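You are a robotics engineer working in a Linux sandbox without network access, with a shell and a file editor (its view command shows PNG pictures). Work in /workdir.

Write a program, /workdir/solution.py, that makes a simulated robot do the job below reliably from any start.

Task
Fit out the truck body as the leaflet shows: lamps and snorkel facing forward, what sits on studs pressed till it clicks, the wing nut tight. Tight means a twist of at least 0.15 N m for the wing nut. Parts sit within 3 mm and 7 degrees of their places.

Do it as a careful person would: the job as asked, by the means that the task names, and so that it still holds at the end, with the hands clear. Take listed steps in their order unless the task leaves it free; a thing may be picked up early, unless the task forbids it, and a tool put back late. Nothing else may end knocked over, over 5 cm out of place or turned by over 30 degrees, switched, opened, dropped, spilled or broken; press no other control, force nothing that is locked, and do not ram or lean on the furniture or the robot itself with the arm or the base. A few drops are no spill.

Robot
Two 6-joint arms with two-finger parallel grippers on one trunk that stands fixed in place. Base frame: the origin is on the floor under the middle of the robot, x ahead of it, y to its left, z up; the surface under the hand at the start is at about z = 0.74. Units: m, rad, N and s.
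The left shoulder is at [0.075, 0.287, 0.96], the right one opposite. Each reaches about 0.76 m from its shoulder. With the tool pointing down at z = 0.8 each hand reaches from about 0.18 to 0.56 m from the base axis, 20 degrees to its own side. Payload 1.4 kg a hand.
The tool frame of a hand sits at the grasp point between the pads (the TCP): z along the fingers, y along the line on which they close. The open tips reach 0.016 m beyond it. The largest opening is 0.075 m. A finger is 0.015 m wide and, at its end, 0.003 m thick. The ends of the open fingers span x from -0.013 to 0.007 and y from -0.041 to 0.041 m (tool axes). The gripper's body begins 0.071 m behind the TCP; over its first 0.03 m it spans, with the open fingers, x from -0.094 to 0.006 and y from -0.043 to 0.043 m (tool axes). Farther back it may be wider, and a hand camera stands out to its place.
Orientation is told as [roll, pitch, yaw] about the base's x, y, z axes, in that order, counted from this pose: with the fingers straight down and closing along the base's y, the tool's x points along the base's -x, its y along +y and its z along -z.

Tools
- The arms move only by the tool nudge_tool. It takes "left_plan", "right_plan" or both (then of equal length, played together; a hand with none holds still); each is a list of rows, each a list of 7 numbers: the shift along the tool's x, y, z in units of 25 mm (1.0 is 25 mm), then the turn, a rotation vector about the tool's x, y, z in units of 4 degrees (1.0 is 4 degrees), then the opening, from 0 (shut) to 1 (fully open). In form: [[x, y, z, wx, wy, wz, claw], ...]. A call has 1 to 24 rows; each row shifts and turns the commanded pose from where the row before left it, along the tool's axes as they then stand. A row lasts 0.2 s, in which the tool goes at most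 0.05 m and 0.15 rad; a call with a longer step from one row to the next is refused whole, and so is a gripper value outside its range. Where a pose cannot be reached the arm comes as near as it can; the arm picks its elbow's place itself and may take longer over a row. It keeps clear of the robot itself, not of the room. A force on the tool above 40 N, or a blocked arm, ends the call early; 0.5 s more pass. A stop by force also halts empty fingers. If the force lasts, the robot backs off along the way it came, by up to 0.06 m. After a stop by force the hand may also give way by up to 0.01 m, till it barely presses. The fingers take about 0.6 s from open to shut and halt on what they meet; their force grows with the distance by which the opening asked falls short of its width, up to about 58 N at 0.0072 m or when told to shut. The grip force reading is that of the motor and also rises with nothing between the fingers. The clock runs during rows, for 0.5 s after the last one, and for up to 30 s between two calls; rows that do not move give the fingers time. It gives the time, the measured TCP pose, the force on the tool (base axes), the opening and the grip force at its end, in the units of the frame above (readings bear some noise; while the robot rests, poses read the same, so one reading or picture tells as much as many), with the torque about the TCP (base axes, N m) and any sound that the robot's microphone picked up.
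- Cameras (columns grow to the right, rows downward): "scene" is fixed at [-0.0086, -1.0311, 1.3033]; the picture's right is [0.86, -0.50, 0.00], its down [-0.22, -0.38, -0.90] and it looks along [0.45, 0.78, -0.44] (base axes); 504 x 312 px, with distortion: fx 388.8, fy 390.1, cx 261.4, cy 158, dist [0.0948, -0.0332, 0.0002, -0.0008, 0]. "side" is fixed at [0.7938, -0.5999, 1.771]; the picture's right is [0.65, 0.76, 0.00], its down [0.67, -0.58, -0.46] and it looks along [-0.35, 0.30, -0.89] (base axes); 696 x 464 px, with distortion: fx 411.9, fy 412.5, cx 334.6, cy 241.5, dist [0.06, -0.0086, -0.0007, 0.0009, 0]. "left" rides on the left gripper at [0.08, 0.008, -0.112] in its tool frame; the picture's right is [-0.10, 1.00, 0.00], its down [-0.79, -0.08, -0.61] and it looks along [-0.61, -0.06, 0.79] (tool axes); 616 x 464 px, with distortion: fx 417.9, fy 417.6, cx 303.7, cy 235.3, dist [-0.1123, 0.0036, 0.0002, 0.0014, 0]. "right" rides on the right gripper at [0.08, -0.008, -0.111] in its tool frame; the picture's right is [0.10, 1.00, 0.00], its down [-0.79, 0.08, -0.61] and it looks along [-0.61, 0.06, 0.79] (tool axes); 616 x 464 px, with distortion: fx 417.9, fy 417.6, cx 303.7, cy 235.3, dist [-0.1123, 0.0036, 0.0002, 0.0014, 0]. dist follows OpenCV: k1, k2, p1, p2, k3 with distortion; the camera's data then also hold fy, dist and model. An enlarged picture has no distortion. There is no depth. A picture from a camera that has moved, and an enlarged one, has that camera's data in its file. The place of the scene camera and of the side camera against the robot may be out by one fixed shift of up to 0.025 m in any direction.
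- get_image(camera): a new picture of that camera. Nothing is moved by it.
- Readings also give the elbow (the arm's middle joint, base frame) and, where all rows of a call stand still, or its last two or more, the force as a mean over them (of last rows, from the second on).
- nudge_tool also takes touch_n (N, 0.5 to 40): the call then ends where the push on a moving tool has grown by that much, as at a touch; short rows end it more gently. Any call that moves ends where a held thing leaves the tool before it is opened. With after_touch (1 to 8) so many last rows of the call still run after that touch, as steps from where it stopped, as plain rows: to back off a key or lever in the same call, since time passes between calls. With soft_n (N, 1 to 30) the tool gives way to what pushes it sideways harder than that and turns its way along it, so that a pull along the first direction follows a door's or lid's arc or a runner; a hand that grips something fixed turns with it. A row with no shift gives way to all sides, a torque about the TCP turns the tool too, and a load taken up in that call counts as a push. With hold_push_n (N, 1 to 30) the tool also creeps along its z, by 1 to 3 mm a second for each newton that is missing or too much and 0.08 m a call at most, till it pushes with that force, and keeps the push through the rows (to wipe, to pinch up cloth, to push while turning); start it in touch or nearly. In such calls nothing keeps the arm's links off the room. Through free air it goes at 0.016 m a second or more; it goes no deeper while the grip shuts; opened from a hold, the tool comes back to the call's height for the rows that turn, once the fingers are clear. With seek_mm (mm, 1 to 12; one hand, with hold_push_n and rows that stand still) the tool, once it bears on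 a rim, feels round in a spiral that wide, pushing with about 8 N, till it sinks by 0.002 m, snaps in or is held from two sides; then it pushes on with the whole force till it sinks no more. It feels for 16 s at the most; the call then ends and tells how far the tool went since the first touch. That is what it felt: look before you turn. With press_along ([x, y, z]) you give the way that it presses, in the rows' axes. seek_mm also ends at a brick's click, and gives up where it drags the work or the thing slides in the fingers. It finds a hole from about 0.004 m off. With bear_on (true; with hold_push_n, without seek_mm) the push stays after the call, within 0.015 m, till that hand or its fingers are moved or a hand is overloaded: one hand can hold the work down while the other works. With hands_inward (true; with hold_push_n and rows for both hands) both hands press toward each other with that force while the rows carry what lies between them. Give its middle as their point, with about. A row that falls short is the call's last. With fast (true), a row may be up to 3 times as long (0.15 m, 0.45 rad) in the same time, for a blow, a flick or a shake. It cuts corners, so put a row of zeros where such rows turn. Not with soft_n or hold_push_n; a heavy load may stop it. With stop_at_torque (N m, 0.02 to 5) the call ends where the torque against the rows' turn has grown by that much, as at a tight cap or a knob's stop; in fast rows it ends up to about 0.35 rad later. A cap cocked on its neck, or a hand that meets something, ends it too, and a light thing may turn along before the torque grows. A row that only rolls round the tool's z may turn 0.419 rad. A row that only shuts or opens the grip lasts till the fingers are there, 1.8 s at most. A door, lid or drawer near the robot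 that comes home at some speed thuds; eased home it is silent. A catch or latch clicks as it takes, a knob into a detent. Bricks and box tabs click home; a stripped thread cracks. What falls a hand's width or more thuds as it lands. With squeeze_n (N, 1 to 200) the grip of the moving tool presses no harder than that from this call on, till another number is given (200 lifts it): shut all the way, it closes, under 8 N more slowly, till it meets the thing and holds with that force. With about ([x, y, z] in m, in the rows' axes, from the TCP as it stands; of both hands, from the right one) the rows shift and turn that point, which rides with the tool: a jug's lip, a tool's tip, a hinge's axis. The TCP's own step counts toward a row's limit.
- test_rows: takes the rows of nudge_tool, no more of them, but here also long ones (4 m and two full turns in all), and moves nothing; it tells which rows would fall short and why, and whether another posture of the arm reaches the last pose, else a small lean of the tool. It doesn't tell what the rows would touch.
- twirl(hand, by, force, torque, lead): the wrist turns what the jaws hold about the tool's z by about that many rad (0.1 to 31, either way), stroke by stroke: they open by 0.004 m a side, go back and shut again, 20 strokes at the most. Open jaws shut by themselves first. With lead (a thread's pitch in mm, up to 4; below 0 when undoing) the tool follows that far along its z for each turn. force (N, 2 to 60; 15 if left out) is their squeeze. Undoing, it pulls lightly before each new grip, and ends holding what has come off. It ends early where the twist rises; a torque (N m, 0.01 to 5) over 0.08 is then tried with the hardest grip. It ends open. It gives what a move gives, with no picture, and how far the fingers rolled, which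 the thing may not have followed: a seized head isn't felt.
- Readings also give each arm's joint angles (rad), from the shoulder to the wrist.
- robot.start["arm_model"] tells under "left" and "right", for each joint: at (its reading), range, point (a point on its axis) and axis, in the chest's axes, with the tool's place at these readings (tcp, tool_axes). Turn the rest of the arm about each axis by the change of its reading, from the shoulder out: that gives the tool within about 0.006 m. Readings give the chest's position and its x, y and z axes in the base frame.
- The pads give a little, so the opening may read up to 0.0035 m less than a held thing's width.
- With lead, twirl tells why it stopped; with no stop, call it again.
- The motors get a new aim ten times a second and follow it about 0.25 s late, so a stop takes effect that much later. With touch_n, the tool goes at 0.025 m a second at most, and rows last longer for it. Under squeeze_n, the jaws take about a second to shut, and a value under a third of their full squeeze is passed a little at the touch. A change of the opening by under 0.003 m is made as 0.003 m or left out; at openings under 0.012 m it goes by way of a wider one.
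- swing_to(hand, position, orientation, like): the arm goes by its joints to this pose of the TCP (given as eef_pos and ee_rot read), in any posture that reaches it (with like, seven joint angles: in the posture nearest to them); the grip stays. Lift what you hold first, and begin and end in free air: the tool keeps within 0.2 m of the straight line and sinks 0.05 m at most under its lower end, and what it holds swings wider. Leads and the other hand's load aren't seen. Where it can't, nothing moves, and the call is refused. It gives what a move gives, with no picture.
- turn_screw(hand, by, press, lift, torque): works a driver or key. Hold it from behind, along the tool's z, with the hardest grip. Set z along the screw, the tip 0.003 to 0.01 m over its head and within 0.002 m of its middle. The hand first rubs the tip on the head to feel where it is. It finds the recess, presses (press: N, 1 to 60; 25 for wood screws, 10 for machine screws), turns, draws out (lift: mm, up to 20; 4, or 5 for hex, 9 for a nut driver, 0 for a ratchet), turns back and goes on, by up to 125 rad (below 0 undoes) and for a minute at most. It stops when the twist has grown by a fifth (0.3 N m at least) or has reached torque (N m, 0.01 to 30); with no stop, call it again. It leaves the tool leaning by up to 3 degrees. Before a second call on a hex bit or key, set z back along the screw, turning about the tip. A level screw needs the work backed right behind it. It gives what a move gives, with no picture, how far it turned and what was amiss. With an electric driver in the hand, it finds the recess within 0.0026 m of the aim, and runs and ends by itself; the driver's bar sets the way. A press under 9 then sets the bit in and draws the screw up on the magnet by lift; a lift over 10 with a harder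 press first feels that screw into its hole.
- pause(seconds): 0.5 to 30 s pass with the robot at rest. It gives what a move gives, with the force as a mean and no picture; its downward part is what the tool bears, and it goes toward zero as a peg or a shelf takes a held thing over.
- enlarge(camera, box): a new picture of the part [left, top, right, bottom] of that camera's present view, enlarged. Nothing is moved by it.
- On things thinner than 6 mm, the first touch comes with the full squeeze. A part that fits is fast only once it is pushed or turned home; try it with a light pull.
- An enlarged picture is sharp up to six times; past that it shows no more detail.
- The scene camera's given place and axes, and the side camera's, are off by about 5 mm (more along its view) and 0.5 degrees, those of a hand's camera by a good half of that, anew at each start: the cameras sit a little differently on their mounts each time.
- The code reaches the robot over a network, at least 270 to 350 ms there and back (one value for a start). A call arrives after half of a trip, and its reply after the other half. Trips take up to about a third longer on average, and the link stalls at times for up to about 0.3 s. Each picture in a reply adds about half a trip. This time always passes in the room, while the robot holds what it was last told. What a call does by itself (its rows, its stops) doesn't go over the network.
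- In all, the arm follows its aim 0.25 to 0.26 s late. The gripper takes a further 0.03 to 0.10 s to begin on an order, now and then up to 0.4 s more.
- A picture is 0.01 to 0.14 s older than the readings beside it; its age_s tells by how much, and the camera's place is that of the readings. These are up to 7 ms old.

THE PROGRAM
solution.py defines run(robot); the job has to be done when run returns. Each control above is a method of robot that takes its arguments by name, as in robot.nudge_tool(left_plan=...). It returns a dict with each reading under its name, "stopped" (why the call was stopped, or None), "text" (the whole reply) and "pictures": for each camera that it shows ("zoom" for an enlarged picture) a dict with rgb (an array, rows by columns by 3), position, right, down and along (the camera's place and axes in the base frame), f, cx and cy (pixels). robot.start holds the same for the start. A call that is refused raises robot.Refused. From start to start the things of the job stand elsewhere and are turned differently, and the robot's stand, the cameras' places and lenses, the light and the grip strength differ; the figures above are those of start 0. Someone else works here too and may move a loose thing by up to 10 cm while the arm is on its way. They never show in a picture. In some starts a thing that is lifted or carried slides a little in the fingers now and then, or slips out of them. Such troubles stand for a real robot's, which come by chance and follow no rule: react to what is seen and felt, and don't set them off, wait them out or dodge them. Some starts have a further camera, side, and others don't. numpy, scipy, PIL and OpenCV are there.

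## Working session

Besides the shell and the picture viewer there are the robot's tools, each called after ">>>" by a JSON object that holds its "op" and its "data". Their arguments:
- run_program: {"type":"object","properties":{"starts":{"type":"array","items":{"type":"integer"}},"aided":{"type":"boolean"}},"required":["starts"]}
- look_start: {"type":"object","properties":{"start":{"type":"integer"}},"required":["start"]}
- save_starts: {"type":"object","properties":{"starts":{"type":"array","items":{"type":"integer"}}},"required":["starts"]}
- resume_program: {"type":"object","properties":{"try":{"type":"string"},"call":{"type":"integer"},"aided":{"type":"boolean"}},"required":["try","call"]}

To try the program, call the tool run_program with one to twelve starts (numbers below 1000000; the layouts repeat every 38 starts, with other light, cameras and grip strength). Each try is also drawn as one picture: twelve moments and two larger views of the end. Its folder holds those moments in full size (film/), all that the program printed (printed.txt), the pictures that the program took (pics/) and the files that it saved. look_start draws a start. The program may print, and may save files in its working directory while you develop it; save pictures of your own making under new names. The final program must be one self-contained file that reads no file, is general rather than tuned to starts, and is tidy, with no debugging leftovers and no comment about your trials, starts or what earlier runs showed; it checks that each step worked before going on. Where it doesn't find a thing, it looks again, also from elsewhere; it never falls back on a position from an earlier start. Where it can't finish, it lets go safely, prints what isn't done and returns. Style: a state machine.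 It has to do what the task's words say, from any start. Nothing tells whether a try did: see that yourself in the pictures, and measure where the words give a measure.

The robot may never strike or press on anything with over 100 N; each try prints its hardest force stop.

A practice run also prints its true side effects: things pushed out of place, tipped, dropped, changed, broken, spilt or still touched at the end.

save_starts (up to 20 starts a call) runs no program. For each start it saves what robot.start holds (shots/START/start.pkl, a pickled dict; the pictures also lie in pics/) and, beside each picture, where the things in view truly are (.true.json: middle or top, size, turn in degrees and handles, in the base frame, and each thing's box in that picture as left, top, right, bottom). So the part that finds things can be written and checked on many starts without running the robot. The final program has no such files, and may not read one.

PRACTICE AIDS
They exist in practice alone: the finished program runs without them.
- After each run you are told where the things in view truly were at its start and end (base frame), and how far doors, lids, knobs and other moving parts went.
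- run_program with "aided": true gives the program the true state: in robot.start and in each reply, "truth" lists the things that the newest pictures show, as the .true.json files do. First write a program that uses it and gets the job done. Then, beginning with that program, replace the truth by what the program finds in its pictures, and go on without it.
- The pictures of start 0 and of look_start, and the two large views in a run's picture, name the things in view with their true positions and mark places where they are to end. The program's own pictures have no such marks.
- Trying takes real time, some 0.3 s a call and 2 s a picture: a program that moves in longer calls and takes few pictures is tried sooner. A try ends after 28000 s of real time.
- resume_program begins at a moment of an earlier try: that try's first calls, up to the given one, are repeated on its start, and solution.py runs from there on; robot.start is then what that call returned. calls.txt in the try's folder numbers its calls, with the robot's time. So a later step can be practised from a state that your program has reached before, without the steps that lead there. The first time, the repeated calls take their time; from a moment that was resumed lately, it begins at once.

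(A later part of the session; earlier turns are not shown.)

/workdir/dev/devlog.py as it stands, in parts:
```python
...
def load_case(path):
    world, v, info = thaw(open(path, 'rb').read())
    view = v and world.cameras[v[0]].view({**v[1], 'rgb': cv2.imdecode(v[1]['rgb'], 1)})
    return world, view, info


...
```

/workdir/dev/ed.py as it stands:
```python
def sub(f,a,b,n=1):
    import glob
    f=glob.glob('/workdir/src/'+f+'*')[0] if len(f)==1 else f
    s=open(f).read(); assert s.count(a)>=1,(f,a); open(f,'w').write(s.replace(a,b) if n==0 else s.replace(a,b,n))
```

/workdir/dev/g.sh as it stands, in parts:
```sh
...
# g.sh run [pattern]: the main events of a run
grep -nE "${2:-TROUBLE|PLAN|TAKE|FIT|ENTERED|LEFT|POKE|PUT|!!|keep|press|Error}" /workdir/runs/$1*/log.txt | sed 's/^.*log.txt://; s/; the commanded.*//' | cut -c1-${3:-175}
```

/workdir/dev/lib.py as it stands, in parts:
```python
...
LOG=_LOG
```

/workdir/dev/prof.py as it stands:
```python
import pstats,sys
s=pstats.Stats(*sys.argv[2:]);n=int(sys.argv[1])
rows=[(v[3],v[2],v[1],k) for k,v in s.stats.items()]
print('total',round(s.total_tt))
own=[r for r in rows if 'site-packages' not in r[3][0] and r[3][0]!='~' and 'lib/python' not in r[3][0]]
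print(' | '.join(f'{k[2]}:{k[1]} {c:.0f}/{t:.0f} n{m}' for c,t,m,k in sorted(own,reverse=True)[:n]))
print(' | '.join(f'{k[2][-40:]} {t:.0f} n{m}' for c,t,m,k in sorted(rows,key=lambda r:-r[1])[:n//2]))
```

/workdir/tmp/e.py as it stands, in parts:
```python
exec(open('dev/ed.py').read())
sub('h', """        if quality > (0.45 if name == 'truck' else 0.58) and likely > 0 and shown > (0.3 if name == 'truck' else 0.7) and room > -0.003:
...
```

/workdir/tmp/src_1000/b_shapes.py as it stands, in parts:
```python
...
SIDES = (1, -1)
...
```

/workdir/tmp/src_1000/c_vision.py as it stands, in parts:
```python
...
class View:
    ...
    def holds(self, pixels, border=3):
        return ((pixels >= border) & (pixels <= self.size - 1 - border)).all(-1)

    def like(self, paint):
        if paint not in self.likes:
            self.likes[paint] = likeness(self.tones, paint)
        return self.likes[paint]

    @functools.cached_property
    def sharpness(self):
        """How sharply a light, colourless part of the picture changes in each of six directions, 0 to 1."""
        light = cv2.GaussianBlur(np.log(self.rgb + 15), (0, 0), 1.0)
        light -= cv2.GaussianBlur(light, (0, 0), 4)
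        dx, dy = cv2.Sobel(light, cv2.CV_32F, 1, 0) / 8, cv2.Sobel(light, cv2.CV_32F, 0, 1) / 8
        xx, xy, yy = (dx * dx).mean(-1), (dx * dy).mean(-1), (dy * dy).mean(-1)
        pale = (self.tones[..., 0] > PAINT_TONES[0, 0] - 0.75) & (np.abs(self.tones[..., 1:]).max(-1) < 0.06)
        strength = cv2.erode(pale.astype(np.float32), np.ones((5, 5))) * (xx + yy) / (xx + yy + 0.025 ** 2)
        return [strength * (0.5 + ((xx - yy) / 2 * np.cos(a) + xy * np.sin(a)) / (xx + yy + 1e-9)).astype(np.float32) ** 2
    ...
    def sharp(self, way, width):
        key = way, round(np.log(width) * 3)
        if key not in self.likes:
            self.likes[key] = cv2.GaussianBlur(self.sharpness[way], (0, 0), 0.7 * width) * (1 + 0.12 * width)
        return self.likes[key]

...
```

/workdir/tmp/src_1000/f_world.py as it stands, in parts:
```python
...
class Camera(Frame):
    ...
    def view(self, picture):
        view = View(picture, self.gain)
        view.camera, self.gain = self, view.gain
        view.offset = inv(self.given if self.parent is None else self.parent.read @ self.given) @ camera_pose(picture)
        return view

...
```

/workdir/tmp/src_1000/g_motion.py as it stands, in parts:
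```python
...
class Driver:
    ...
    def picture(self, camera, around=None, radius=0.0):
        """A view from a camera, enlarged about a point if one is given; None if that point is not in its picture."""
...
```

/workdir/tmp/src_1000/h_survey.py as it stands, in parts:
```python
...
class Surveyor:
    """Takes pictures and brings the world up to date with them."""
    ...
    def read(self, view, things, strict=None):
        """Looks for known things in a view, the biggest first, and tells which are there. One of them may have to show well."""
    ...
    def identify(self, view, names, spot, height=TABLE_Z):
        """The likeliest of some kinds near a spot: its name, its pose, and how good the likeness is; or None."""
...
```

```bash
cd /workdir; sed -n 1,322p src/c_vision.py
```

```text
# ---------------------------------------------------------------- seeing

# paint: its colour when the table is mid grey, and how widely its lightness and its hue vary
PAINTS = {
    'table': ((140, 140, 140), 0.30, 0.030), 'tan': ((195, 165, 104), 0.40, 0.045), 'black': ((24, 24, 24), 0.42, 0.050),
    'glass': ((34, 40, 42), 0.50, 0.060), 'slate': ((58, 58, 60), 0.40, 0.035), 'bumper': ((76, 76, 78), 0.35, 0.035),
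    'grey': ((85, 85, 85), 0.40, 0.035), 'steel': ((160, 160, 158), 0.60, 0.080), 'iron': ((60, 60, 60), 0.70, 0.060),
    'grille': ((45, 45, 45), 0.80, 0.060), 'white': ((205, 203, 195), 0.25, 0.035), 'hub': ((90, 90, 88), 0.90, 0.040),
    'yellow': ((220, 195, 70), 0.25, 0.100), 'orange': ((205, 100, 40), 0.40, 0.090), 'hole': ((60, 35, 18), 0.60, 0.200),
    'green': ((78, 92, 48), 0.45, 0.060), 'red': ((160, 36, 26), 0.50, 0.130), 'blue': ((24, 55, 135), 0.50, 0.110),
    'teal': ((36, 100, 92), 0.50, 0.110), 'brass': ((150, 112, 34), 0.55, 0.100), 'wood': ((135, 105, 62), 0.45, 0.060),
    'finger': ((42, 42, 41), 0.50, 0.040), 'shade': ((8, 8, 8), 0.35, 0.050),
}
PAINT_INDEX = {name: k for k, name in enumerate(PAINTS)}


def tone(rgb):
    """Log lightness and two hue coordinates."""
    total = rgb[..., 0] + rgb[..., 1] + rgb[..., 2] + 45
    return np.stack([np.log(total), (rgb[..., 0] - rgb[..., 1]) / total, (rgb[..., 1] - rgb[..., 2]) / total], -1)


PAINT_TONES = tone(np.array([paint[0] for paint in PAINTS.values()], np.float32))
PAINT_SPREADS = np.array([(light, hue, hue) for _, light, hue in PAINTS.values()], np.float32)


def likeness(tones, paint):
    """How well tones go with a paint, 0 to 1."""
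    miss = (tones - PAINT_TONES[paint]) / PAINT_SPREADS[paint]
    return (1 + (miss[..., 0] ** 2 + miss[..., 1] ** 2 + miss[..., 2] ** 2) / 6) ** -3


def camera_pose(picture):
    u, _, v = np.linalg.svd(np.c_[picture['right'], picture['down'], picture['along']])
    return pose(u @ v, picture['position'])


class View:
    """A picture without distortion or colour cast."""

    def __init__(self, picture, gain=None):
        self.focus = np.array([picture['f'], picture.get('fy', picture['f'])], float)
        self.centre = np.array([picture['cx'], picture['cy']], float) - 0.5
        rgb = np.asarray(picture['rgb'], np.float32)
        self.size = np.array(rgb.shape[1::-1])
        self.picture = picture  # dev
        if 'dist' in picture:
            matrix = np.array([[self.focus[0], 0, self.centre[0]], [0, self.focus[1], self.centre[1]], [0, 0, 1]])
            maps = cv2.initUndistortRectifyMap(matrix, np.array(picture['dist'], float), None, matrix, tuple(self.size), cv2.CV_32FC1)
            rgb = cv2.remap(rgb, *maps, cv2.INTER_CUBIC, borderMode=cv2.BORDER_REPLICATE).clip(0, 255)
        self.gain, self.rgb, self.taken = self.balance(rgb) if gain is None else gain, rgb, (0, None)
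        self.brighten(self.gain)

    def brighten(self, factor):
        self.rgb = self.rgb * np.float32(factor)
        self.soft = cv2.GaussianBlur(self.rgb, (0, 0), 0.7)
        self.tones, self.likes = tone(self.soft), {}

    @staticmethod
    def balance(rgb):
        pixels = rgb[::4, ::4].reshape(-1, 3)
        tones = tone(pixels)
        grey = (np.abs(tones[:, 1:]).max(1) < 0.05) & (pixels[:, 1] > 85) & (pixels[:, 1] < 215)
        return 140 / np.median(pixels[grey], axis=0) if grey.mean() > 0.03 else np.ones(3)

    def pixels(self, points):
        return points[..., :2] / np.maximum(points[..., 2:], 1e-3) * self.focus + self.centre

    def rays(self, pixels):
        flat = (pixels - self.centre) / self.focus
        return unit(np.concatenate([flat, np.ones_like(flat[..., :1])], -1))

    def holds(self, pixels, border=3):
        return ((pixels >= border) & (pixels <= self.size - 1 - border)).all(-1)

    def like(self, paint):
        if paint not in self.likes:
            self.likes[paint] = likeness(self.tones, paint)
        return self.likes[paint]

    def sharpness(self):
        """How sharply a light, colourless part of the picture changes in each of six directions, 0 to 1."""
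        light = cv2.GaussianBlur(np.log(self.rgb + 15), (0, 0), 1.0)
        light -= cv2.GaussianBlur(light, (0, 0), 4)
        dx, dy = cv2.Sobel(light, cv2.CV_32F, 1, 0) / 8, cv2.Sobel(light, cv2.CV_32F, 0, 1) / 8
        xx, xy, yy = (dx * dx).mean(-1), (dx * dy).mean(-1), (dy * dy).mean(-1)
        pale = (self.tones[..., 0] > PAINT_TONES[0, 0] - 0.75) & (np.abs(self.tones[..., 1:]).max(-1) < 0.06)
        strength = cv2.erode(pale.astype(np.float32), np.ones((5, 5))) * (xx + yy) / (xx + yy + 0.025 ** 2)
        return [strength * (0.5 + ((xx - yy) / 2 * np.cos(a) + xy * np.sin(a)) / (xx + yy + 1e-9)).astype(np.float32) ** 2
                for a in np.arange(6) * np.pi / 3]

    def sharp(self, way, width):
        key = way, round(np.log(width) * 3)
        if key not in self.likes:
            self.likes[key] = cv2.GaussianBlur(self.sharpness[way], (0, 0), 0.7 * width) * (1 + 0.12 * width)
        return self.likes[key]

    def colours(self, pixels):
        grid = pixels.reshape(len(pixels), -1, 2).astype(np.float32)
        return cv2.remap(self.soft, grid, None, cv2.INTER_LINEAR, borderMode=cv2.BORDER_REPLICATE).reshape(*pixels.shape[:-1], 3)


def cast(scene, rays):
    """First hits of camera rays in a list of (shape, pose in the camera): distance, which shape, piece, paint, normal."""
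    count = len(rays)
    depth, which, piece = np.full(count, np.inf), np.full(count, -1), np.full(count, -1)
    paint, normal = np.zeros(count, int), np.zeros((count, 3))
    for k, (shape, place) in enumerate(scene):
        middle = carry(place, shape.middle)
        along = rays @ middle
        near = np.flatnonzero((middle @ middle - along ** 2 < shape.radius ** 2) & (along > -shape.radius))
        if len(near):
            far, part, face = shape.cast(-place[:3, 3] @ place[:3, :3], rays[near] @ place[:3, :3])
            hit = far < depth[near]
            near = near[hit]
            depth[near], which[near], piece[near], normal[near] = far[hit], k, part[hit], face[hit] @ place[:3, :3].T
            paint[near] = np.array([PAINT_INDEX[name] for name in shape.paints])[part[hit]]
    return depth, which, piece, paint, normal


def pixel_slopes(view, place, points, normals):
    seen = carry(place, points)
    scaled = normals * view.focus / seen[:, 2:]
    push = np.c_[scaled, -(scaled * seen[:, :2]).sum(1) / seen[:, 2]] @ place[:3, :3]
    return np.c_[push, np.cross(points, push)]


class Outline:
    """Points along the edges of one shape of a scene that the camera should see, with the paints to both sides."""

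    def __init__(self, view, scene, index, most=400):
        shape, place = scene[index]
        eye = -place[:3, 3] @ place[:3, :3]
        ends = shape.corners[shape.ends]
        facing = (shape.sides * (eye - ends[:, :1])).sum(2) > 0
        edges = np.flatnonzero((facing[:, 0] != facing[:, 1]) | (facing.all(1) & shape.crease))
        seen = carry(place, ends[edges])
        lengths = norm(seen[:, 1] - seen[:, 0], axis=1) * view.focus[0] / np.maximum(seen[..., 2].mean(1), 0.05)
        total = np.r_[0, np.cumsum(lengths)]
        spots = np.arange(1, total[-1], max(2.0, total[-1] / 20000))
        row = np.searchsorted(total, spots) - 1
        share = (spots - total[row]) / lengths[row]
        points = seen[row, 0] + share[:, None] * (seen[row, 1] - seen[row, 0])
        keep = np.flatnonzero((points[:, 2] > 0.02) & view.holds(view.pixels(points), 5))
        self.spacing = 2.0 * max(1, len(keep) // (most * (2 + len(shape.hulls) // 20)))
        keep = keep[::int(self.spacing / 2)]
        row, share, points = row[keep], share[keep], points[keep]
        edge, pixels = edges[row], view.pixels(points)
        along = view.pixels(points + 1e-4 * unit(seen[row, 1] - seen[row, 0])) - pixels
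        normals = unit(np.c_[along[:, 1], -along[:, 0]])
        outward = view.pixels(points + 1e-4 * shape.sides[edge].sum(1) @ place[:3, :3].T) - pixels
        normals *= np.where((normals * outward).sum(1) < 0, -1, 1)[:, None]
        rays = view.rays(np.vstack([pixels - 0.3 * normals, pixels + 1.5 * normals]))
        depth, which, piece, paint, face = (np.reshape(value, (2, len(keep)) + value.shape[1:]) for value in cast(scene, rays))
        distance = norm(points, axis=1)
        own = (which[0] == index) & (piece[0] == shape.piece[edge]) & (depth[0] > distance - 0.012)
        flush = (paint[0] == paint[1]) & ((face[0] * face[1]).sum(1) > 0.9) & (np.abs(depth[1] - distance) < 0.003)
        hidden = (depth[1] < distance - 0.004) & ((which[1] != index) | (paint[1] != paint[0]) & (depth[1] < distance - 0.012))
        keep = np.flatnonzero(own & ~flush & ~hidden)
        self.edge, self.share, self.pixels, self.normals = edge[keep], share[keep], pixels[keep], normals[keep]
        self.points = carry(inv(place), points[keep])
        self.inner, self.outer = paint[0, keep], paint[1, keep]
        self.piece, self.open = shape.piece[self.edge], which[1, keep] < 0
        spread = np.hypot(PAINT_SPREADS[self.inner], PAINT_SPREADS[self.outer])
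        self.contrast = np.clip(norm((PAINT_TONES[self.inner] - PAINT_TONES[self.outer]) / spread, axis=1) / 1.5, 0.25, 1)

    def __len__(self):
        return len(self.edge)

    def slopes(self, view, place):
        """Pixels along the normals, and their change with a small step of the shape in its own axes."""
        moved = ((view.pixels(carry(place, self.points)) - self.pixels) * self.normals).sum(1)
        return moved, pixel_slopes(view, place, self.points, self.normals)

    def evidence(self, near, inside, outside, which=slice(None)):
        """How much the colours right at a spot and a little to both sides speak for each point's edge."""
        inner, outer = self.inner[which, None], self.outer[which, None]
        jump = norm(near[1] - near[0], axis=-1) / (12 + 0.035 * (near[0] + near[1]).sum(-1))
        inside, outside = tone(inside), tone(outside)
        right = (likeness(inside, inner) + 0.02) * (likeness(outside, outer) + 0.12)
        wrong = (likeness(outside, inner) + 0.02) * (likeness(inside, outer) + 0.12)
        return jump ** 2 / (jump ** 2 + 0.12) * np.sqrt(right) * np.minimum(1, 2 * right / (right + wrong)), jump

    def candidates(self, view, reach, count=3):
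        """The likeliest edges along each normal: their offsets in pixels and their weights."""
        steps = np.arange(-reach - 3, reach + 4)
        spots = self.pixels[:, None] + steps[:, None] * self.normals[:, None]
        along = np.c_[-self.normals[:, 1], self.normals[:, 0]][:, None]
        colours = (view.colours(spots) + view.colours(spots + along) + view.colours(spots - along)) / 3
        width = len(steps)
        score, _ = self.evidence((colours[:, 2:-4], colours[:, 4:-2]), colours[:, 1:-5], colours[:, 5:-1])
        rise = norm(colours[:, 2:] - colours[:, :-2], axis=-1)
        before, at, after = (rise[:, k:width - 6 + k] for k in (1, 2, 3))
        score = score * (at >= before) * (at > after) * view.holds(spots[:, 3:-3])
        best = np.argsort(-score, axis=1)[:, :count]
        exact = steps[3:-3] + 0.5 * (after - before) / np.maximum(2 * at - before - after, 1e-3)
        return np.take_along_axis(exact.clip(-reach - 1, reach + 1), best, 1), np.take_along_axis(score, best, 1)

    def contrasts(self, view, places, width, most=120):
        """For many poses at once: how far the paints lie on their proper sides of the outline, -1 to 1."""
        picked = np.flatnonzero(self.inner != self.outer)
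        picked = picked[::max(1, len(picked) // most)]
        points = np.einsum('nij,mj->mni', places[:, :3, :3], self.points[picked]) + places[:, :3, 3]
        pixels = view.pixels(points).astype(np.float32)
        total = np.zeros(len(places))
        alike = (self.inner[picked] == PAINT_INDEX['steel']) & (self.contrast[picked] < 0.4)
        ways = np.round(np.arctan2(self.normals[picked, 1], self.normals[picked, 0]) * 6 / np.pi).astype(int) % 6
        for way in set(ways[alike]):
            rows = np.flatnonzero(alike & (ways == way))
            total += self.contrast[picked[rows]] @ cv2.remap(view.sharp(way, width), pixels[rows], None, cv2.INTER_NEAREST)
        for inner, outer in set(zip(self.inner[picked[~alike]], self.outer[picked[~alike]])):
            rows = np.flatnonzero((self.inner[picked] == inner) & (self.outer[picked] == outer))
            for side in SIDES:
                spots = pixels[rows] - (side * width * self.normals[picked[rows], None]).astype(np.float32)
                own, other = (cv2.remap(view.like(paint), spots, None, cv2.INTER_NEAREST, borderMode=cv2.BORDER_REPLICATE)
                              for paint in (inner, outer))
                total += side * self.contrast[picked[rows]] @ (own / (own + other + 0.05))
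        return total / max(self.contrast[picked].sum(), 1)


def poses_of(steps):
    matrices = np.tile(np.eye(4), (len(steps), 1, 1))
    matrices[:, :3, :3], matrices[:, :3, 3] = Rotation.from_rotvec(steps[:, 3:]).as_matrix(), steps[:, :3]
    return matrices


def root(covariance):
    values, vectors = np.linalg.eigh(covariance)
    return vectors * np.sqrt(values.clip(0))


def search(view, scene, index, spread, effort=1.0):
    """The pose within a given spread (a covariance in the shape's axes) at which its paints show best, and its score."""
    shape, place = scene[index]
    outline = Outline(view, scene, index, 150)
    if len(outline) < 8:
        return place, 0.0
    slopes = outline.slopes(view, place)[1]
    pull, stiffness, basis = slopes.T @ slopes / len(outline), inv(spread), root(spread)
    ranges = np.sqrt(np.linalg.eigvalsh(basis.T @ pull @ basis).clip(0))
    width = np.clip(min(ranges.max(), 0.15 * shape.radius * view.focus[0] / max(carry(place, shape.middle)[2], 0.1)), 2.0, 8.0 / effort)
    random = np.random.default_rng(0)
    steps = 1.3 * random.normal(size=(int(np.clip(6 * np.maximum(1, 3 * ranges / width).prod(), 100, 8000 * effort)), 6)) @ basis.T
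    steps[0] = 0
    while True:
        scores = outline.contrasts(view, place @ poses_of(steps), width)
        order = np.argsort(0.003 * (steps @ stiffness * steps).sum(1) - scores)[:12]
        if width < 1.8 / effort:
            return place @ pose_of(steps[order[0]]), scores[order[0]]
        jitter = random.normal(size=(12, 20, 6)) @ root(inv(stiffness + 4 * pull / width ** 2)).T
        jitter[:, 0] = 0
        steps, width = (steps[order, None] + jitter).reshape(-1, 6), width * 0.8


class Match:
    """The pose of one shape of a scene that fits the edges in a view, starting from a guess."""

    def __init__(self, view, scene, index, spread, guess=None, reaches=(7, 4, 3)):
        shape, expected = scene[index]
        self.place = expected if guess is None else guess
        self.quality, self.length, self.surprise = 0.0, 0.0, 0.0
        stiffness, scene = inv(spread), list(scene)
        scale = view.focus[0] / max(carry(self.place, shape.middle)[2], 0.1)
        noise = np.hypot(0.4, 0.15 * MM * scale)
        for reach in reaches:
            scene[index] = (shape, self.place)
            self.outline = outline = Outline(view, scene, index)
            if len(outline) < 8:
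                self.quality = self.length = 0.0
                return
            reach = int(reach * max(1, noise / 0.7))
            offsets, weights = outline.candidates(view, reach)
            shared = max(1.0, 4 * MM * scale / outline.spacing)
            for sigma in np.geomspace(max(reach / 2.5, 1.5 * noise), 1.5 * noise, 5):
                moved, slopes = outline.slopes(view, self.place)
                misses = offsets - moved[:, None]
                likes = weights * np.exp(-0.5 * (misses / sigma) ** 2)
                shares = likes / (likes.sum(1, keepdims=True) + 0.08)
                self.trust = shares.sum(1) * outline.contrast / (noise ** 2 * shared)
                self.misses = (shares * misses).sum(1) / (shares.sum(1) + 1e-9)
                swell = self.trust @ slopes / (self.trust.sum() + 1 / (0.6 * noise) ** 2)  # all edges may seem to lie outward
                self.information = slopes.T * self.trust @ slopes - np.outer(swell, self.trust @ slopes)
                self.pull = slopes.T @ (self.trust * self.misses) - swell * (self.trust @ self.misses)
                back = step_of(inv(self.place) @ expected)
                step = np.linalg.solve(self.information + stiffness, self.pull + stiffness @ back)
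                self.place = self.place @ pose_of(step)
                self.pull, self.misses = self.pull - self.information @ step, self.misses - slopes @ step
            self.quality = shares.sum(1) @ outline.contrast / outline.contrast.sum()
            self.length = outline.contrast.sum() * outline.spacing / scale
            self.surprise = back @ stiffness @ back


PITCH = 0.05


def ridges(view):
    """Points on the faint bright lines that are printed on the table, and the directions across them."""
    light = cv2.GaussianBlur(view.tones[..., 0], (0, 0), 1.0)
    dx, dy, dxx, dxy, dyy = (cv2.Sobel(light, cv2.CV_32F, a, b) / scale for a, b, scale in ((1, 0, 8), (0, 1, 8), (2, 0, 4), (1, 1, 4), (0, 2, 4)))
    plain = (np.abs(view.tones[..., 1:]).max(-1) < 0.045) & (np.abs(light - PAINT_TONES[0, 0]) < 0.5) & (np.hypot(dx, dy) < 0.03)
    plain = cv2.erode(plain.astype(np.uint8), np.ones((7, 7), np.uint8), borderValue=0) > 0
    if plain.sum() < 2000:
        return np.zeros((0, 2)), np.zeros((0, 2))
    split = np.hypot((dxx - dyy) / 2, dxy)
    bend = split - (dxx + dyy) / 2
    rows, columns = np.nonzero(plain & (bend > 6 * np.median(np.abs(dxx[plain]))) & (split > 0.35 * bend))
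    angle = 0.5 * np.arctan2(-2 * dxy[rows, columns], (dyy - dxx)[rows, columns])
    across = np.c_[np.cos(angle), np.sin(angle)]
    offsets = across * ((across[:, 0] * dx[rows, columns] + across[:, 1] * dy[rows, columns]) / bend[rows, columns])[:, None]
    keep = np.flatnonzero(np.abs(offsets).max(1) < 0.55)
    keep = keep[::max(1, len(keep) // 1200)]
    return (np.c_[columns, rows] + offsets)[keep], across[keep]


def on_plane(place, rays):
    """Where camera rays meet the ground plane of a pose (or of each of many), in the axes of that pose."""
    turned, eye = rays @ place[..., :3, :3], -place[..., None, :3, 3] @ place[..., :3, :3]
    return eye - turned * eye[..., 2:] / np.minimum(turned[..., 2:], -0.02)
```

```bash
cd /workdir; export OMP_NUM_THREADS=1; cat > tmp/t4.py <<'E'
exec(open('/workdir/dev/lib.py').read())
import glob;LOG['file']=open('/dev/null','w');LOG['cases']=False
fs=sorted(glob.glob('/workdir/runs/054_start3/c*_identify.z'))[:40:4]
t0=time.process_time()
for f in fs:
    W,v,info=load_case(f);S=Surveyor(types.SimpleNamespace(world=W,random=None));r=S.identify(v,**info);print(r and (r[0],r[1][:2,3].round(4).tolist()),end=' ')
print(time.process_time()-t0)
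E
python tmp/t4.py; cat > tmp/e1.py <<'E'
exec(open('dev/ed.py').read())
sub('c', """        points = np.einsum('nij,mj->mni', places[:, :3, :3], self.points[picked]) + places[:, :3, 3]
        pixels = view.pixels(points).astype(np.float32)
        total = np.zeros(len(places))
""", """        points, total = np.c_[self.points[picked], np.ones(len(picked))].astype(np.float32), np.zeros(len(places))
        x, y, z = (points @ row.T for row in np.einsum('ij,njk->ink', view.matrix, places[:, :3]).astype(np.float32))
        x, y, contrast = x / np.maximum(z, 1e-3, out=z), y / z, self.contrast[picked].astype(np.float32)
""")
sub('c', """            total += self.contrast[picked[rows]] @ cv2.remap(view.sharp(way, width), pixels[rows], None, cv2.INTER_NEAREST)
""", """            total += contrast[rows] @ cv2.remap(view.sharp(way, width), x[rows], y[rows], cv2.INTER_NEAREST)
""")
sub('c', """            for side in SIDES:
                spots = pixels[rows] - (side * width * self.normals[picked[rows], None]).astype(np.float32)
                own, other = (cv2.remap(view.like(paint), spots, None, cv2.INTER_NEAREST, borderMode=cv2.BORDER_REPLICATE)
                              for paint in (inner, outer))
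                total += side * self.contrast[picked[rows]] @ (own / (own + other + 0.05))
        return total / max(self.contrast[picked].sum(), 1)
""", """            dx, dy = np.float32(width * self.normals[picked[rows]].T[..., None])
            inside, outside = (cv2.remap(view.rather(inner, outer), x[rows] + side * dx, y[rows] + side * dy, cv2.INTER_NEAREST,
                                         borderMode=cv2.BORDER_REPLICATE) for side in (-1, 1))
            total += contrast[rows] @ (inside - outside)
        return total / max(contrast.sum(), 1)
""")
sub('c', """    @functools.cached_property
    def sharpness(self):""", """    def rather(self, paint, other):
        \"\"\"How much more each pixel goes with one paint than with another, 0 to 1.\"\"\"
        if ('rather', paint, other) not in self.likes:
            self.likes['rather', paint, other] = self.like(paint) / (self.like(paint) + self.like(other) + 0.05)
        return self.likes['rather', paint, other]

    @functools.cached_property
    def sharpness(self):""")
sub('c', """        if 'dist' in picture:
            matrix = np.array([[self.focus[0], 0, self.centre[0]], [0, self.focus[1], self.centre[1]], [0, 0, 1]])
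            maps = cv2.initUndistortRectifyMap(matrix, np.array(picture['dist'], float), None, matrix, tuple(self.size), cv2.CV_32FC1)
""", """        self.matrix = np.array([[self.focus[0], 0, self.centre[0]], [0, self.focus[1], self.centre[1]], [0, 0, 1]])
        if 'dist' in picture:
            maps = cv2.initUndistortRectifyMap(self.matrix, np.array(picture['dist'], float), None, self.matrix, tuple(self.size), cv2.CV_32FC1)
""")
sub('c', """    return (1 + (miss[..., 0] ** 2 + miss[..., 1] ** 2 + miss[..., 2] ** 2) / 6) ** -3
""", """    odds = 1 + (miss[..., 0] ** 2 + miss[..., 1] ** 2 + miss[..., 2] ** 2) / 6
    return 1 / (odds * odds * odds)
""")
E
python tmp/e1.py; grep -n "^SIDES" src/a_geometry.py; python tmp/t4.py; python - <<'E'
s=open('/workdir/tmp/t4.py').read().replace("t0=time.process_time()\n","t0=time.process_time();import cProfile;P=cProfile.Profile();P.enable()\n")+"P.disable();P.dump_stats('/workdir/tmp/p.prof')\n"
exec(s)
E
python dev/prof.py 24 tmp/p.prof | fold -w 200
```

```text
('truck', [0.5185, -0.1488]) ('cooler', [0.4231, 0.2537]) ('fuel can', [0.3, 0.2777]) None ('lamp', [0.3507, -0.4203]) None None None None None 37.460556960000005
('truck', [0.5185, -0.1488]) ('cooler', [0.4231, 0.2537]) ('fuel can', [0.3, 0.2777]) None ('lamp', [0.3507, -0.4203]) None None None None None 13.24963863
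('truck', [0.5185, -0.1488]) ('cooler', [0.4231, 0.2537]) ('fuel can', [0.3, 0.2777]) None ('lamp', [0.3507, -0.4203]) None None None None None 12.434956779
total 12
identify:95 12/0 n10 | search:241 7/0 n474 | contrasts:209 4/1 n3230 | __init__:141 3/0 n726 | __init__:267 3/0 n84 | cast:113 3/0 n820 | cast:177 2/1 n3127 | solid:67 2/0 n15 | __init__:146 2/0 n15 |
 sharp:102 1/0 n7986 | <genexpr>:224 1/0 n25680 | load_case:88 1/0 n10 | thaw:76 1/0 n10 | persistent_load:62 1/0 n409 | candidates:194 1/0 n252 | slopes:180 0/0 n1734 | likeness:29 0/0 n1227 | sharpn
ess:90 0/0 n7 | pixel_slopes:131 0/0 n1734 | coverage:19 0/0 n84 | rather:84 0/0 n17120 | poses_of:230 0/0 n3230 | <genexpr>:156 0/0 n3402 | like:79 0/0 n255
cast 1 n3127 | ethod 'reduce' of 'numpy.ufunc' objects> 1 n61552 | <GaussianBlur> 1 n348 | <remap> 1 n25947 | contrasts 1 n3230 | e._nd_image.euclidean_feature_transform> 1 n15 | cast 0 n820 | likenes
s 0 n1227 | <genexpr> 0 n25680 | search 0 n474 | __init__ 0 n726 | <genexpr> 0 n3402
```

```bash
cd /workdir; L=runs/054_start3/log.txt; f(){ sed -n "$1p" $L | grep -vE "see .* (0\.[6-9][0-9]) |grid " | cut -c1-165; echo ...; }; f 700,733; f 862,905; f 1335,1383; f 1815,1845
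```

```text
 866.8    -> v147_866_right.jpg
 869.1     trim 9.91 [0 -18 -9 4 -3 -2] [-1 -13 -2 -2 -5 -1]
 870.8     trim 4.89 [0 -12 0 0 -2 -19] [1 -8 0 -1 -5 -17]
 870.8   settled 2 1.96
 873.5    -> v148_873_right.jpg
 875.9     trim 3.25 [0 1 3 7 0 4] [0 0 11 15 0 -0]
 877.6     trim 4.77 [0 -1 -5 -11 0 11] [-2 -2 -1 -14 -1 10]
 879.2     trim 1.24 [0 -2 0 0 -4 -12] [-0 -5 1 -1 -5 -14]
 879.2   settled 3 0.49
 881.2   shut 26.60 of 28.00 58.70 [0.12 -0.27 -0.32 -0.06 -0.45 -0.33]
 883.4    -> v149_883_right.jpg
 883.4   in hand [-0.19 -0.63 0.87 0.15 0.54 0.24] [0.45 0.25 0.65 0.81 0.43 0.43]
 883.4 PUT board [0.33 -0.60 0.74] lean 0.56
 903.6    see right board  0.17 97.02 4.34 [-0.35 -1.20 -0.83 -0.22 0.35 -1.48]
 903.6    -> v150_903_right.jpg
 903.6    -> v151_903_right.jpg
 909.6     trim 1.38 [1 5 12 -25 -2 3] [1 0 5 -9 0 5]
 909.6   settled 1 0.97
 911.8   landed 2.66 [-1.72 1.05 3.27 0.95 0.44 -0.21]
 917.2    see right board wide 0.53 316.93 3.59 [0.03 0.29 -1.74 -0.21 -0.45 0.84]
 917.2    -> v152_917_right.jpg
 917.2    -> v153_917_right.jpg
 917.2 TROUBLE put_down the board is not where it was
...
1073.9    see right leaflet  0.26 63.82 8.57 [-4.22 0.25 0.28 -0.31 0.06 0.23]
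1073.9    see right bull bar  0.59 139.34 1.02 [0.04 0.54 -0.58 -0.16 -0.08 -0.06]
1073.9    -> v178_1073_right.jpg
1073.9    see right bull bar  0.51 165.24 2.77 [-0.50 -0.28 0.50 0.09 0.33 -0.15]
1073.9    -> v179_1073_right.jpg
1073.9    see right bull bar wide 0.56 171.07 6.60 [-3.08 1.67 0.44 1.35 2.39 -0.15]
1073.9    -> v180_1073_right.jpg
1079.4    -> v181_1079_right.jpg
1081.9     trim 2.43 [-9 -3 0 0 -15 -8] [-10 -1 -1 2 -15 -6]
1081.9   settled 1 1.35
1084.5    see right bull bar  0.55 181.63 41.17 [1.59 -0.28 -0.40 0.58 0.24 -0.38]
1084.5    -> v182_1084_right.jpg
1084.5    -> v183_1084_right.jpg
1087.8     trim 2.59 [-5 0 3 1 -4 0] [-5 2 -2 7 -7 0]
1087.8   settled 1 0.87
1089.4   shut 0.00 of 8.00 45.40 [-0.40 0.85 -0.38 -0.06 0.81 -0.20]
1089.4 TROUBLE fetch the fingers missed the bull bar
1094.7 == keep 284 0  wall 1718 cpu 670 span [-0.15 -0.88 0.46 0.40]
1094.7 BERTH [0.52 -0.15] [0.38 -0.12] ['bull bar', 'pallet', 'case', 'water can', 'lamp', 'lamp', 'lamp']
1094.7 PLAN bull bar direct inf best 2.72 further 1.77 take 0.56 final 0.10 211
1094.7 TAKE bull bar right (0, 0, 72.1) [1 0 0] lean 39.43 q [-0.27 0.49 2.00 -0.05 1.39 -0.23]
1112.1    see right leaflet  0.32 250.15 97.26 [0.70 1.69 3.88 0.50 -0.41 0.19]
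1112.1    see right bull bar wide 0.33 129.71 2.36 [-0.56 -2.34 0.22 -0.84 0.06 -0.12]
1112.1    -> v184_1112_right.jpg
1112.1    -> v185_1112_right.jpg
1112.1    see right bull bar wide 0.41 137.14 9.35 [3.25 -1.95 0.53 -1.55 -3.19 0.47]
1112.1    -> v186_1112_right.jpg
1112.1 TROUBLE fetch the bull bar is not where it was
...
1675.4    -> v269_1675_right.jpg
1678.0     trim 3.51 [-16 0 0 0 -58 -43] [-18 -2 -1 0 -58 -44]
1679.6     trim 1.37 [4 0 0 0 10 11] [4 -0 0 -1 12 9]
1681.3     trim 1.18 [0 0 0 0 -2 8] [0 -0 -22 7 0 3]
1682.9     trim 7.43 [7 5 6 3 25 24] [7 -1 16 3 22 23]
1684.5     trim 1.52 [6 0 0 0 14 -26] [7 2 -12 2 15 -27]
1684.5   settled 5 3.62
1686.3   shut 4.60 of 5.60 59.20 [-2.39 -1.97 -1.68 -0.13 -0.34 -1.97]
1688.5    -> v270_1688_right.jpg
1688.5   in hand [2.84 0.22 2.61 -0.60 0.30 0.18] [0.58 0.23 0.46 0.26 0.24 0.28]
1688.5 FIT rack right lean 30.31 q [0.55 -0.03 2.08 0.74 1.14 -1.00]
1700.2    see right truck wide 0.08 79.90 1.72 [-0.63 4.26 0.08 0.06 0.05 0.25]
1700.2    -> v271_1700_right.jpg
1700.2    -> v272_1700_right.jpg
1700.2   hover 6.89 [-0.71 -0.69 39.38 -0.66 0.04 0.02] [2.97 2.98 1.40 0.42 0.42 3.01]
1705.2    -> v273_1705_right.jpg
1705.2   hover 6.94 [1.53 -6.07 9.57 -1.20 -0.04 0.08] [2.33 0.55 1.35 0.35 0.41 0.36]
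1708.7    -> v274_1708_right.jpg
1708.7   hover 1.18 [-0.96 -0.43 9.53 -0.34 -0.13 -0.17] [1.62 0.44 1.25 0.29 0.38 0.26]
1712.0   landed [-1.04 -1.51 8.38 -0.65 -0.11 -0.16] F [-4.10 -1.10 4.60]
1713.6    feel 3.98 -0.41 drag 1.05 urge 14.00 sunk -0.29
1715.3    feel -4.30 -1.02 drag 1.05 urge 15.34 sunk 0.63
1716.9    feel 3.50 -0.32 drag 1.02 urge 19.81 sunk 0.36
1718.7    feel -4.99 -1.15 drag 1.07 urge 20.47 sunk 1.55
1720.3    feel 2.22 -0.46 drag 0.97 urge 25.78 sunk 1.60
1721.9    feel -3.43 -0.94 drag 1.15 urge 26.54 sunk 2.80
1723.6    feel 3.86 -0.51 drag 1.21 urge 30.67 sunk 2.62
1725.2    feel -2.68 -0.76 drag 1.22 urge 32.04 sunk 3.79
1725.2 ENTERED rack 0
1730.5    -> v275_1730_right.jpg
1730.5 LEFT rack True False [1.08 3.02 7.12 -1.40 0.02 -1.76] TRUE [6.9, 2.2, 0.8] c [0.394, -0.114, 0.912] yaw -92.0 tilt 1 z [0.895, 0.929]
1730.5 TROUBLE check the rack does not sit in its place
...
2237.8   settled 4 0.99
2237.8    see right board  0.55 270.96 3.44 [0.23 -0.14 0.12 0.03 -0.13 0.19]
2237.8    -> v345_2237_right.jpg
2237.8   hover 1.44 [1.26 0.16 7.00 0.85 -0.39 0.53] [0.33 0.17 0.39 0.38 0.21 0.19]
2240.8     trim 1.44 [0 -6 0 0 7 9] [-1 -0 -6 0 5 9]
2242.5     trim 1.21 [0 -6 5 0 0 0] [0 -4 2 3 -0 -1]
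2242.5   settled 2 0.31
2242.5    -> v346_2242_right.jpg
2242.5   hover 0.40 [0.34 -0.68 9.74 0.54 -0.27 -0.02] [0.31 0.16 0.36 0.34 0.20 0.17]
2246.1   landed [-0.43 0.95 0.31 1.98 0.32 -0.07] F [-6.80 -2.90 2.30]
2248.2   press 24.00 F [-3.90 -1.30 24.20] clicks 0
2249.9   !! nudge_tool stopped in row 4 (right hand): the force on the tool passed its limit at 40 N (the readings are from after the stop); the commanded pose is no
2249.9   press 28.84 F [-0.50 1.40 5.90] clicks 0
...
```

```bash
cd /workdir; rm -f tmp/a.png; cat dev/sh.py | head -12; python dev/sh.py runs/054_start3 150,152,153,178,180,181,183,184,186,271,274,275 4 400
```

```text
"""sh.py folder first last [cols] [w]: sheet of snaps"""
import sys,glob;sys.path.insert(0,'/workdir/dev')
from util import *
d=sys.argv[1];fs=sorted(glob.glob(d+'/v*.jpg'));num=lambda f:int(f.split('/')[-1][1:].split('_')[0])
want=[]
for p in sys.argv[2].split(','):
    a,_,b=p.partition('-');want+=range(int(a),int(b or a)+1)
fs=[f for k in want for f in fs if num(f)==k]
sheet([cv2.imread(f)[...,::-1] for f in fs],'/workdir/tmp/a.png',int(sys.argv[3]) if sys.argv[3:] else 5,[f.split('/')[-1][1:-4] for f in fs],w=int(sys.argv[4]) if sys.argv[4:] else 380)
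```

View /workdir/tmp/a.png

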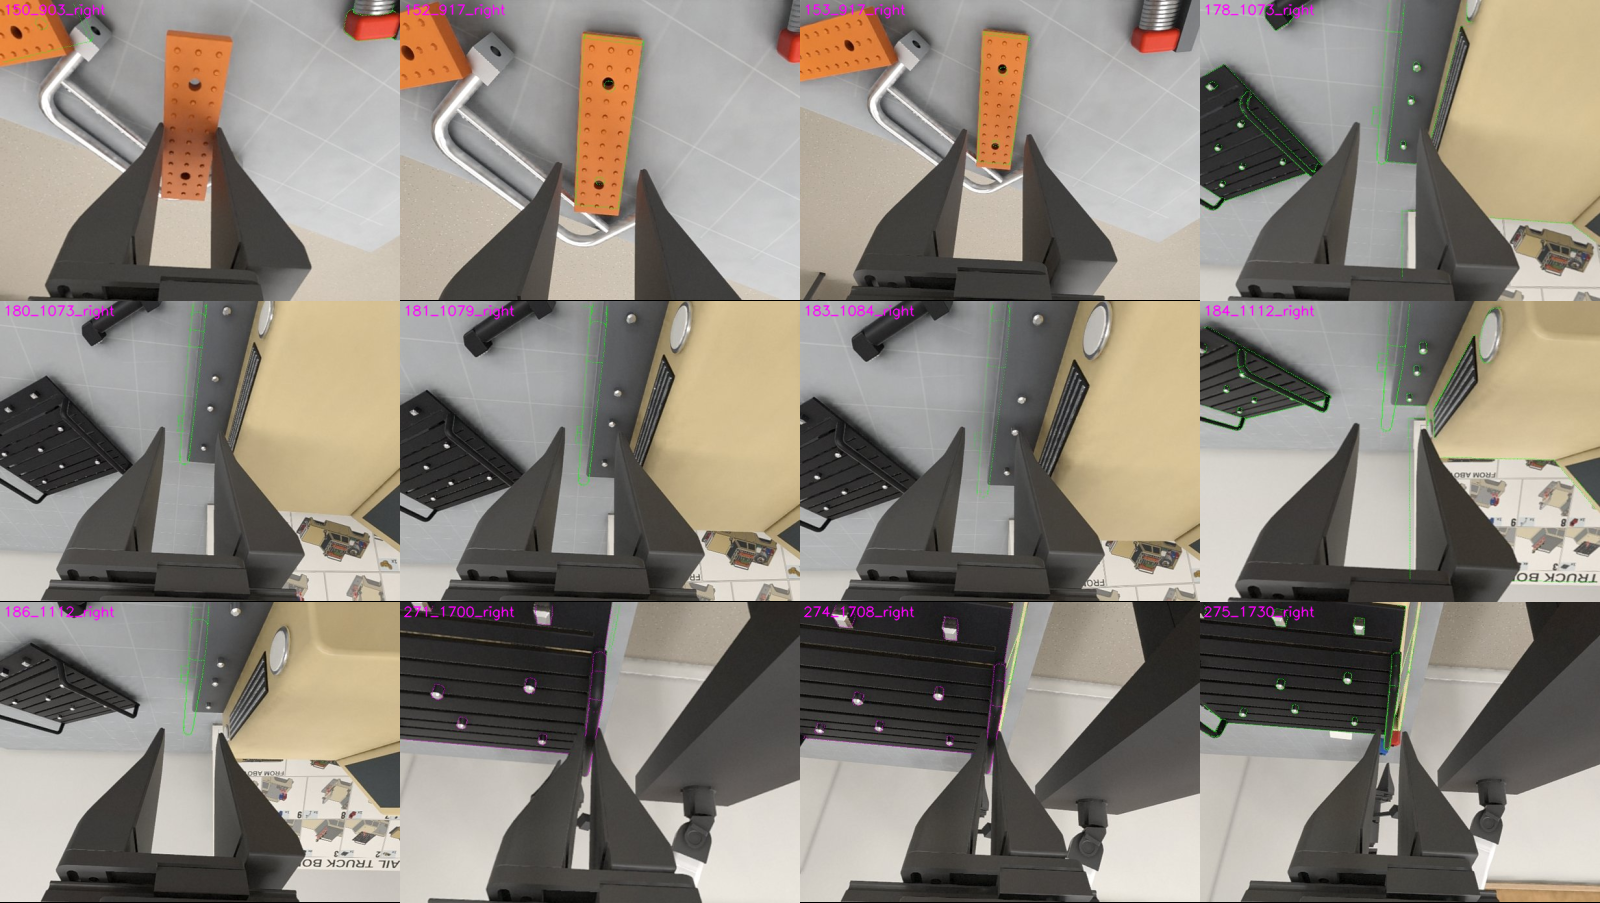

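```bash
cd /workdir; grep -hE "identify .*\) \[.*\] bull bar q" runs/054_start*/log.txt | awk '{ if ($(NF-9)>0.5) print }' | cut -c1-150 | head -40; grep -E "see .* bull bar" runs/054_start3/log.txt | head -22 | cut -c1-70 | paste - - ; for s in 3 4 8 15 22 30; do echo -n "$s: "; grep -E "see .* bull bar" runs/054_start$s/log.txt | sed 's/wide//' | awk '{printf "%s/%d ", $6,$7}' | cut -c1-420; echo; done
```

```text
   0.0   identify left ('bull bar',) [0.49 0.44 0.76] bull bar q 0.54 l 0.31 shown 0.39 room -1.43 [0.49 0.37 0.78]
 155.4   identify left ('bull bar',) [0.36 -0.46 0.76] bull bar q 0.74 l 0.45 shown 1.00 room 40.00 [0.33 -0.46 0.75]
2875.6   identify left ('bull bar',) [0.48 0.55 0.76] bull bar q 0.66 l 0.37 shown 1.00 room 3.12 [0.50 0.54 0.75]
 237.1   identify right ('bull bar',) [0.38 -0.52 0.76] bull bar q 0.73 l 0.37 shown 1.00 room 22.93 [0.39 -0.52 0.75]
 445.5   identify right ('bull bar',) [0.69 -0.51 0.76] bull bar q 0.52 l 0.16 shown 0.86 room -0.97 [0.60 -0.49 0.78]
 703.3   identify left ('bull bar',) [0.34 -0.50 0.76] bull bar q 0.79 l 0.44 shown 0.55 room 40.00 [0.29 -0.58 0.75]
 761.0   identify right ('bull bar',) [0.28 -0.48 0.76] bull bar q 0.68 l 0.32 shown 0.62 room 40.00 [0.29 -0.58 0.75]
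 969.4   identify left ('bull bar',) [0.69 0.16 0.76] bull bar q 0.53 l 0.83 shown 0.86 room -4.78 [0.65 0.08 0.78]
 999.9   identify right ('bull bar',) [0.26 -0.60 0.76] bull bar q 0.53 l 0.46 shown 0.79 room -0.01 [0.29 -0.58 0.75]
1050.7   identify right ('bull bar',) [0.55 -0.45 0.76] bull bar q 0.58 l 0.17 shown 0.88 room -0.68 [0.51 -0.40 0.78]
1120.2   identify right ('bull bar',) [0.79 -0.45 0.76] bull bar q 0.53 l 0.52 shown 0.47 room 0.10 [0.76 -0.35 0.81]
1202.7   identify right ('bull bar',) [0.26 -0.54 0.76] bull bar q 0.59 l 0.48 shown 0.95 room 2.10 [0.29 -0.58 0.75]
 181.0   identify right ('bull bar',) [0.42 -0.55 0.76] bull bar q 0.71 l 0.28 shown 0.89 room 39.67 [0.33 -0.59 0.75]
 218.8   identify right ('bull bar',) [0.38 -0.46 0.76] bull bar q 0.54 l 0.57 shown 0.63 room 35.17 [0.30 -0.56 0.75]
 235.0   identify left ('bull bar',) [0.59 0.20 0.76] bull bar q 0.58 l 0.29 shown 0.35 room 0.84 [0.59 0.15 0.78]
 258.5   identify right ('bull bar',) [0.30 -0.58 0.76] bull bar q 0.72 l 0.39 shown 1.00 room 40.00 [0.34 -0.58 0.75]
 150.7   identify left ('bull bar',) [0.37 -0.53 0.76] bull bar q 0.71 l 0.42 shown 0.97 room 40.00 [0.37 -0.55 0.75]
1050.7    see right bull bar wide 0.57 182.32 8.49 [-0.68 0.11 -0.00 0	1073.9    see right bull bar  0.59 139.34 1.02 [0.04 0.54 -0.58 -0.16 
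1073.9    see right bull bar  0.51 165.24 2.77 [-0.50 -0.28 0.50 0.09 	1073.9    see right bull bar wide 0.56 171.07 6.60 [-3.08 1.67 0.44 1.
1079.4    see right bull bar  0.62 182.13 27.69 [-1.40 -1.29 0.71 0.19	1084.5    see right bull bar  0.55 181.63 41.17 [1.59 -0.28 -0.40 0.58
1084.5    see right bull bar wide 0.55 180.42 1.03 [1.80 -0.95 -0.12 0	1112.1    see right bull bar wide 0.33 129.71 2.36 [-0.56 -2.34 0.22 -
1112.1    see right bull bar wide 0.54 143.59 0.83 [-3.35 -1.80 0.18 0	1112.1    see right bull bar wide 0.41 137.14 9.35 [3.25 -1.95 0.53 -1
1202.7    see right bull bar wide 0.59 281.87 4.85 [0.69 -0.17 -0.03 0	1293.9    see right bull bar  0.09 12.71 0.01 [0.15 0.32 -0.12 0.01 0.
1405.0    see right bull bar  0.72 97.97 14.28 [2.62 1.70 0.31 0.03 -0	1434.7    see right bull bar  0.67 319.98 35.43 [1.25 -1.12 1.94 -0.13
1556.2    see right bull bar wide 0.63 62.79 18.04 [-1.48 1.90 1.27 2.	1824.0    see right bull bar wide 0.69 74.52 5.29 [-0.06 -1.76 3.24 -0
1975.4    see right bull bar  0.62 58.49 2.52 [-0.21 0.77 1.00 0.08 0.	2058.6    see right bull bar  0.43 57.51 11.00 [2.66 1.95 0.55 0.18 -0
2090.2    see right bull bar  0.72 105.05 11.43 [-0.09 0.93 1.29 0.46 	2111.2    see right bull bar  0.65 88.89 1.42 [1.46 -0.13 0.63 0.22 0.
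2187.3    see right bull bar  0.65 258.50 34.67 [0.61 0.46 1.48 -1.05 	2298.0    see right bull bar  0.56 217.26 22.39 [1.38 1.68 -0.14 0.46 
3: 0.57/182 0.59/139 0.51/165 0.56/171 0.62/182 0.55/181 0.55/180 0.33/129 0.54/143 0.41/137 0.59/281 0.09/12 0.72/97 0.67/319 0.63/62 0.69/74 0.62/58 0.43/57 0.72/105 0.65/88 0.65/258 0.56/217 0.68/8 0.76/112 0.72/244 0.72/260 0.72/227 0.72/217 0.72/212 0.69/458 0.72/495 0.67/459 0.73/458 0.67/457 0.68/451 0.69/467 0.67/417 0.69/625 0.68/612 0.67/623 0.72/629 0.78/90 

4: 0.72/253 0.70/257 0.69/196 0.67/114 0.66/131 0.61/63 0.36/68 0.78/173 0.58/248 0.66/240 0.58/121 0.73/27 0.69/241 0.71/259 0.75/145 0.69/201 0.63/253 0.69/83 0.64/138 0.67/252 0.52/66 0.73/117 0.75/218 0.68/250 0.61/32 0.73/255 0.53/113 0.62/220 0.76/76 0.70/253 0.76/90 0.71/254 0.66/88 0.72/216 0.50/136 0.61/197 0.72/251 0.68/255 0.66/248 0.67/204 0.61/214 0.73/77 0.68/225 0.72/251 0.70/253 0.77/81 0.71/243 0.68/175

8: 0.73/225 0.68/194 0.68/13 0.63/101 0.61/254 0.78/17 0.78/14 0.60/189 0.65/123 0.25/27 0.66/127 0.66/171 0.66/178 0.65/177 0.62/159 0.61/154 0.63/183 0.67/221 0.67/242 0.68/218 0.68/201 0.71/204 0.69/435 0.68/474 0.68/473 0.70/466 0.70/443 0.64/589 0.64/600 0.65/622 0.65/586 

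15: 0.75/246 0.53/51 0.72/253 0.63/250 0.65/256 0.64/43 0.66/169 0.79/53 0.05/27 0.67/253 0.73/251 0.45/11 0.68/250 0.75/214 0.57/171 0.64/245 0.65/62 0.70/222 0.81/65 0.64/146 0.65/158 0.65/101 0.76/121 0.71/118 0.64/93 0.75/251 0.67/250 0.73/155 0.60/247 0.80/52 0.61/205 0.79/55 0.61/127 0.76/146 0.65/207 0.73/218 0.69/178 0.81/36 0.67/12 0.68/231 0.68/236 0.73/127 0.66/46 0.69/249 0.67/92 0.75/218 0.74/243 0.77/209 0.

22: 0.74/247 0.73/180 0.61/102 0.68/89 0.64/167 0.58/252 0.71/209 0.28/251 0.67/251 0.08/78 0.67/154 0.22/259 0.73/214 0.26/259 0.73/216 0.23/248 0.68/244 0.69/206 0.33/16 0.70/241 0.60/124 0.63/152 0.70/255 0.68/249 0.13/58 0.68/111 0.71/253 0.67/254 0.69/250 0.63/174 0.70/187 0.22/46 0.65/254 0.61/205 0.29/238 0.59/254 0.82/28 0.62/39 0.63/231 0.66/218 0.69/254 0.66/253 0.28/249 0.64/199 0.83/33 0.73/212 0.73/196 0.69/

30: 0.72/210 0.67/183 0.74/249 0.81/25 0.79/73 0.75/151 0.69/125 0.78/83 0.77/98 0.55/115 0.58/141 0.72/79 0.71/162 0.70/33 0.73/49 0.72/112 0.79/116 0.73/54 0.65/36 0.79/167 0.72/150 0.70/123 0.69/163 0.71/156 0.68/169 0.68/167 0.70/153 0.56/162 0.66/161 0.69/230 0.69/252 0.73/252 0.70/234 0.72/216 0.68/203 0.74/191 0.80/252 0.79/101 0.74/117 0.74/119 0.73/157 0.67/119 0.64/165 0.67/196 0.60/185 0.61/202 0.61/193 0.63/2
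```

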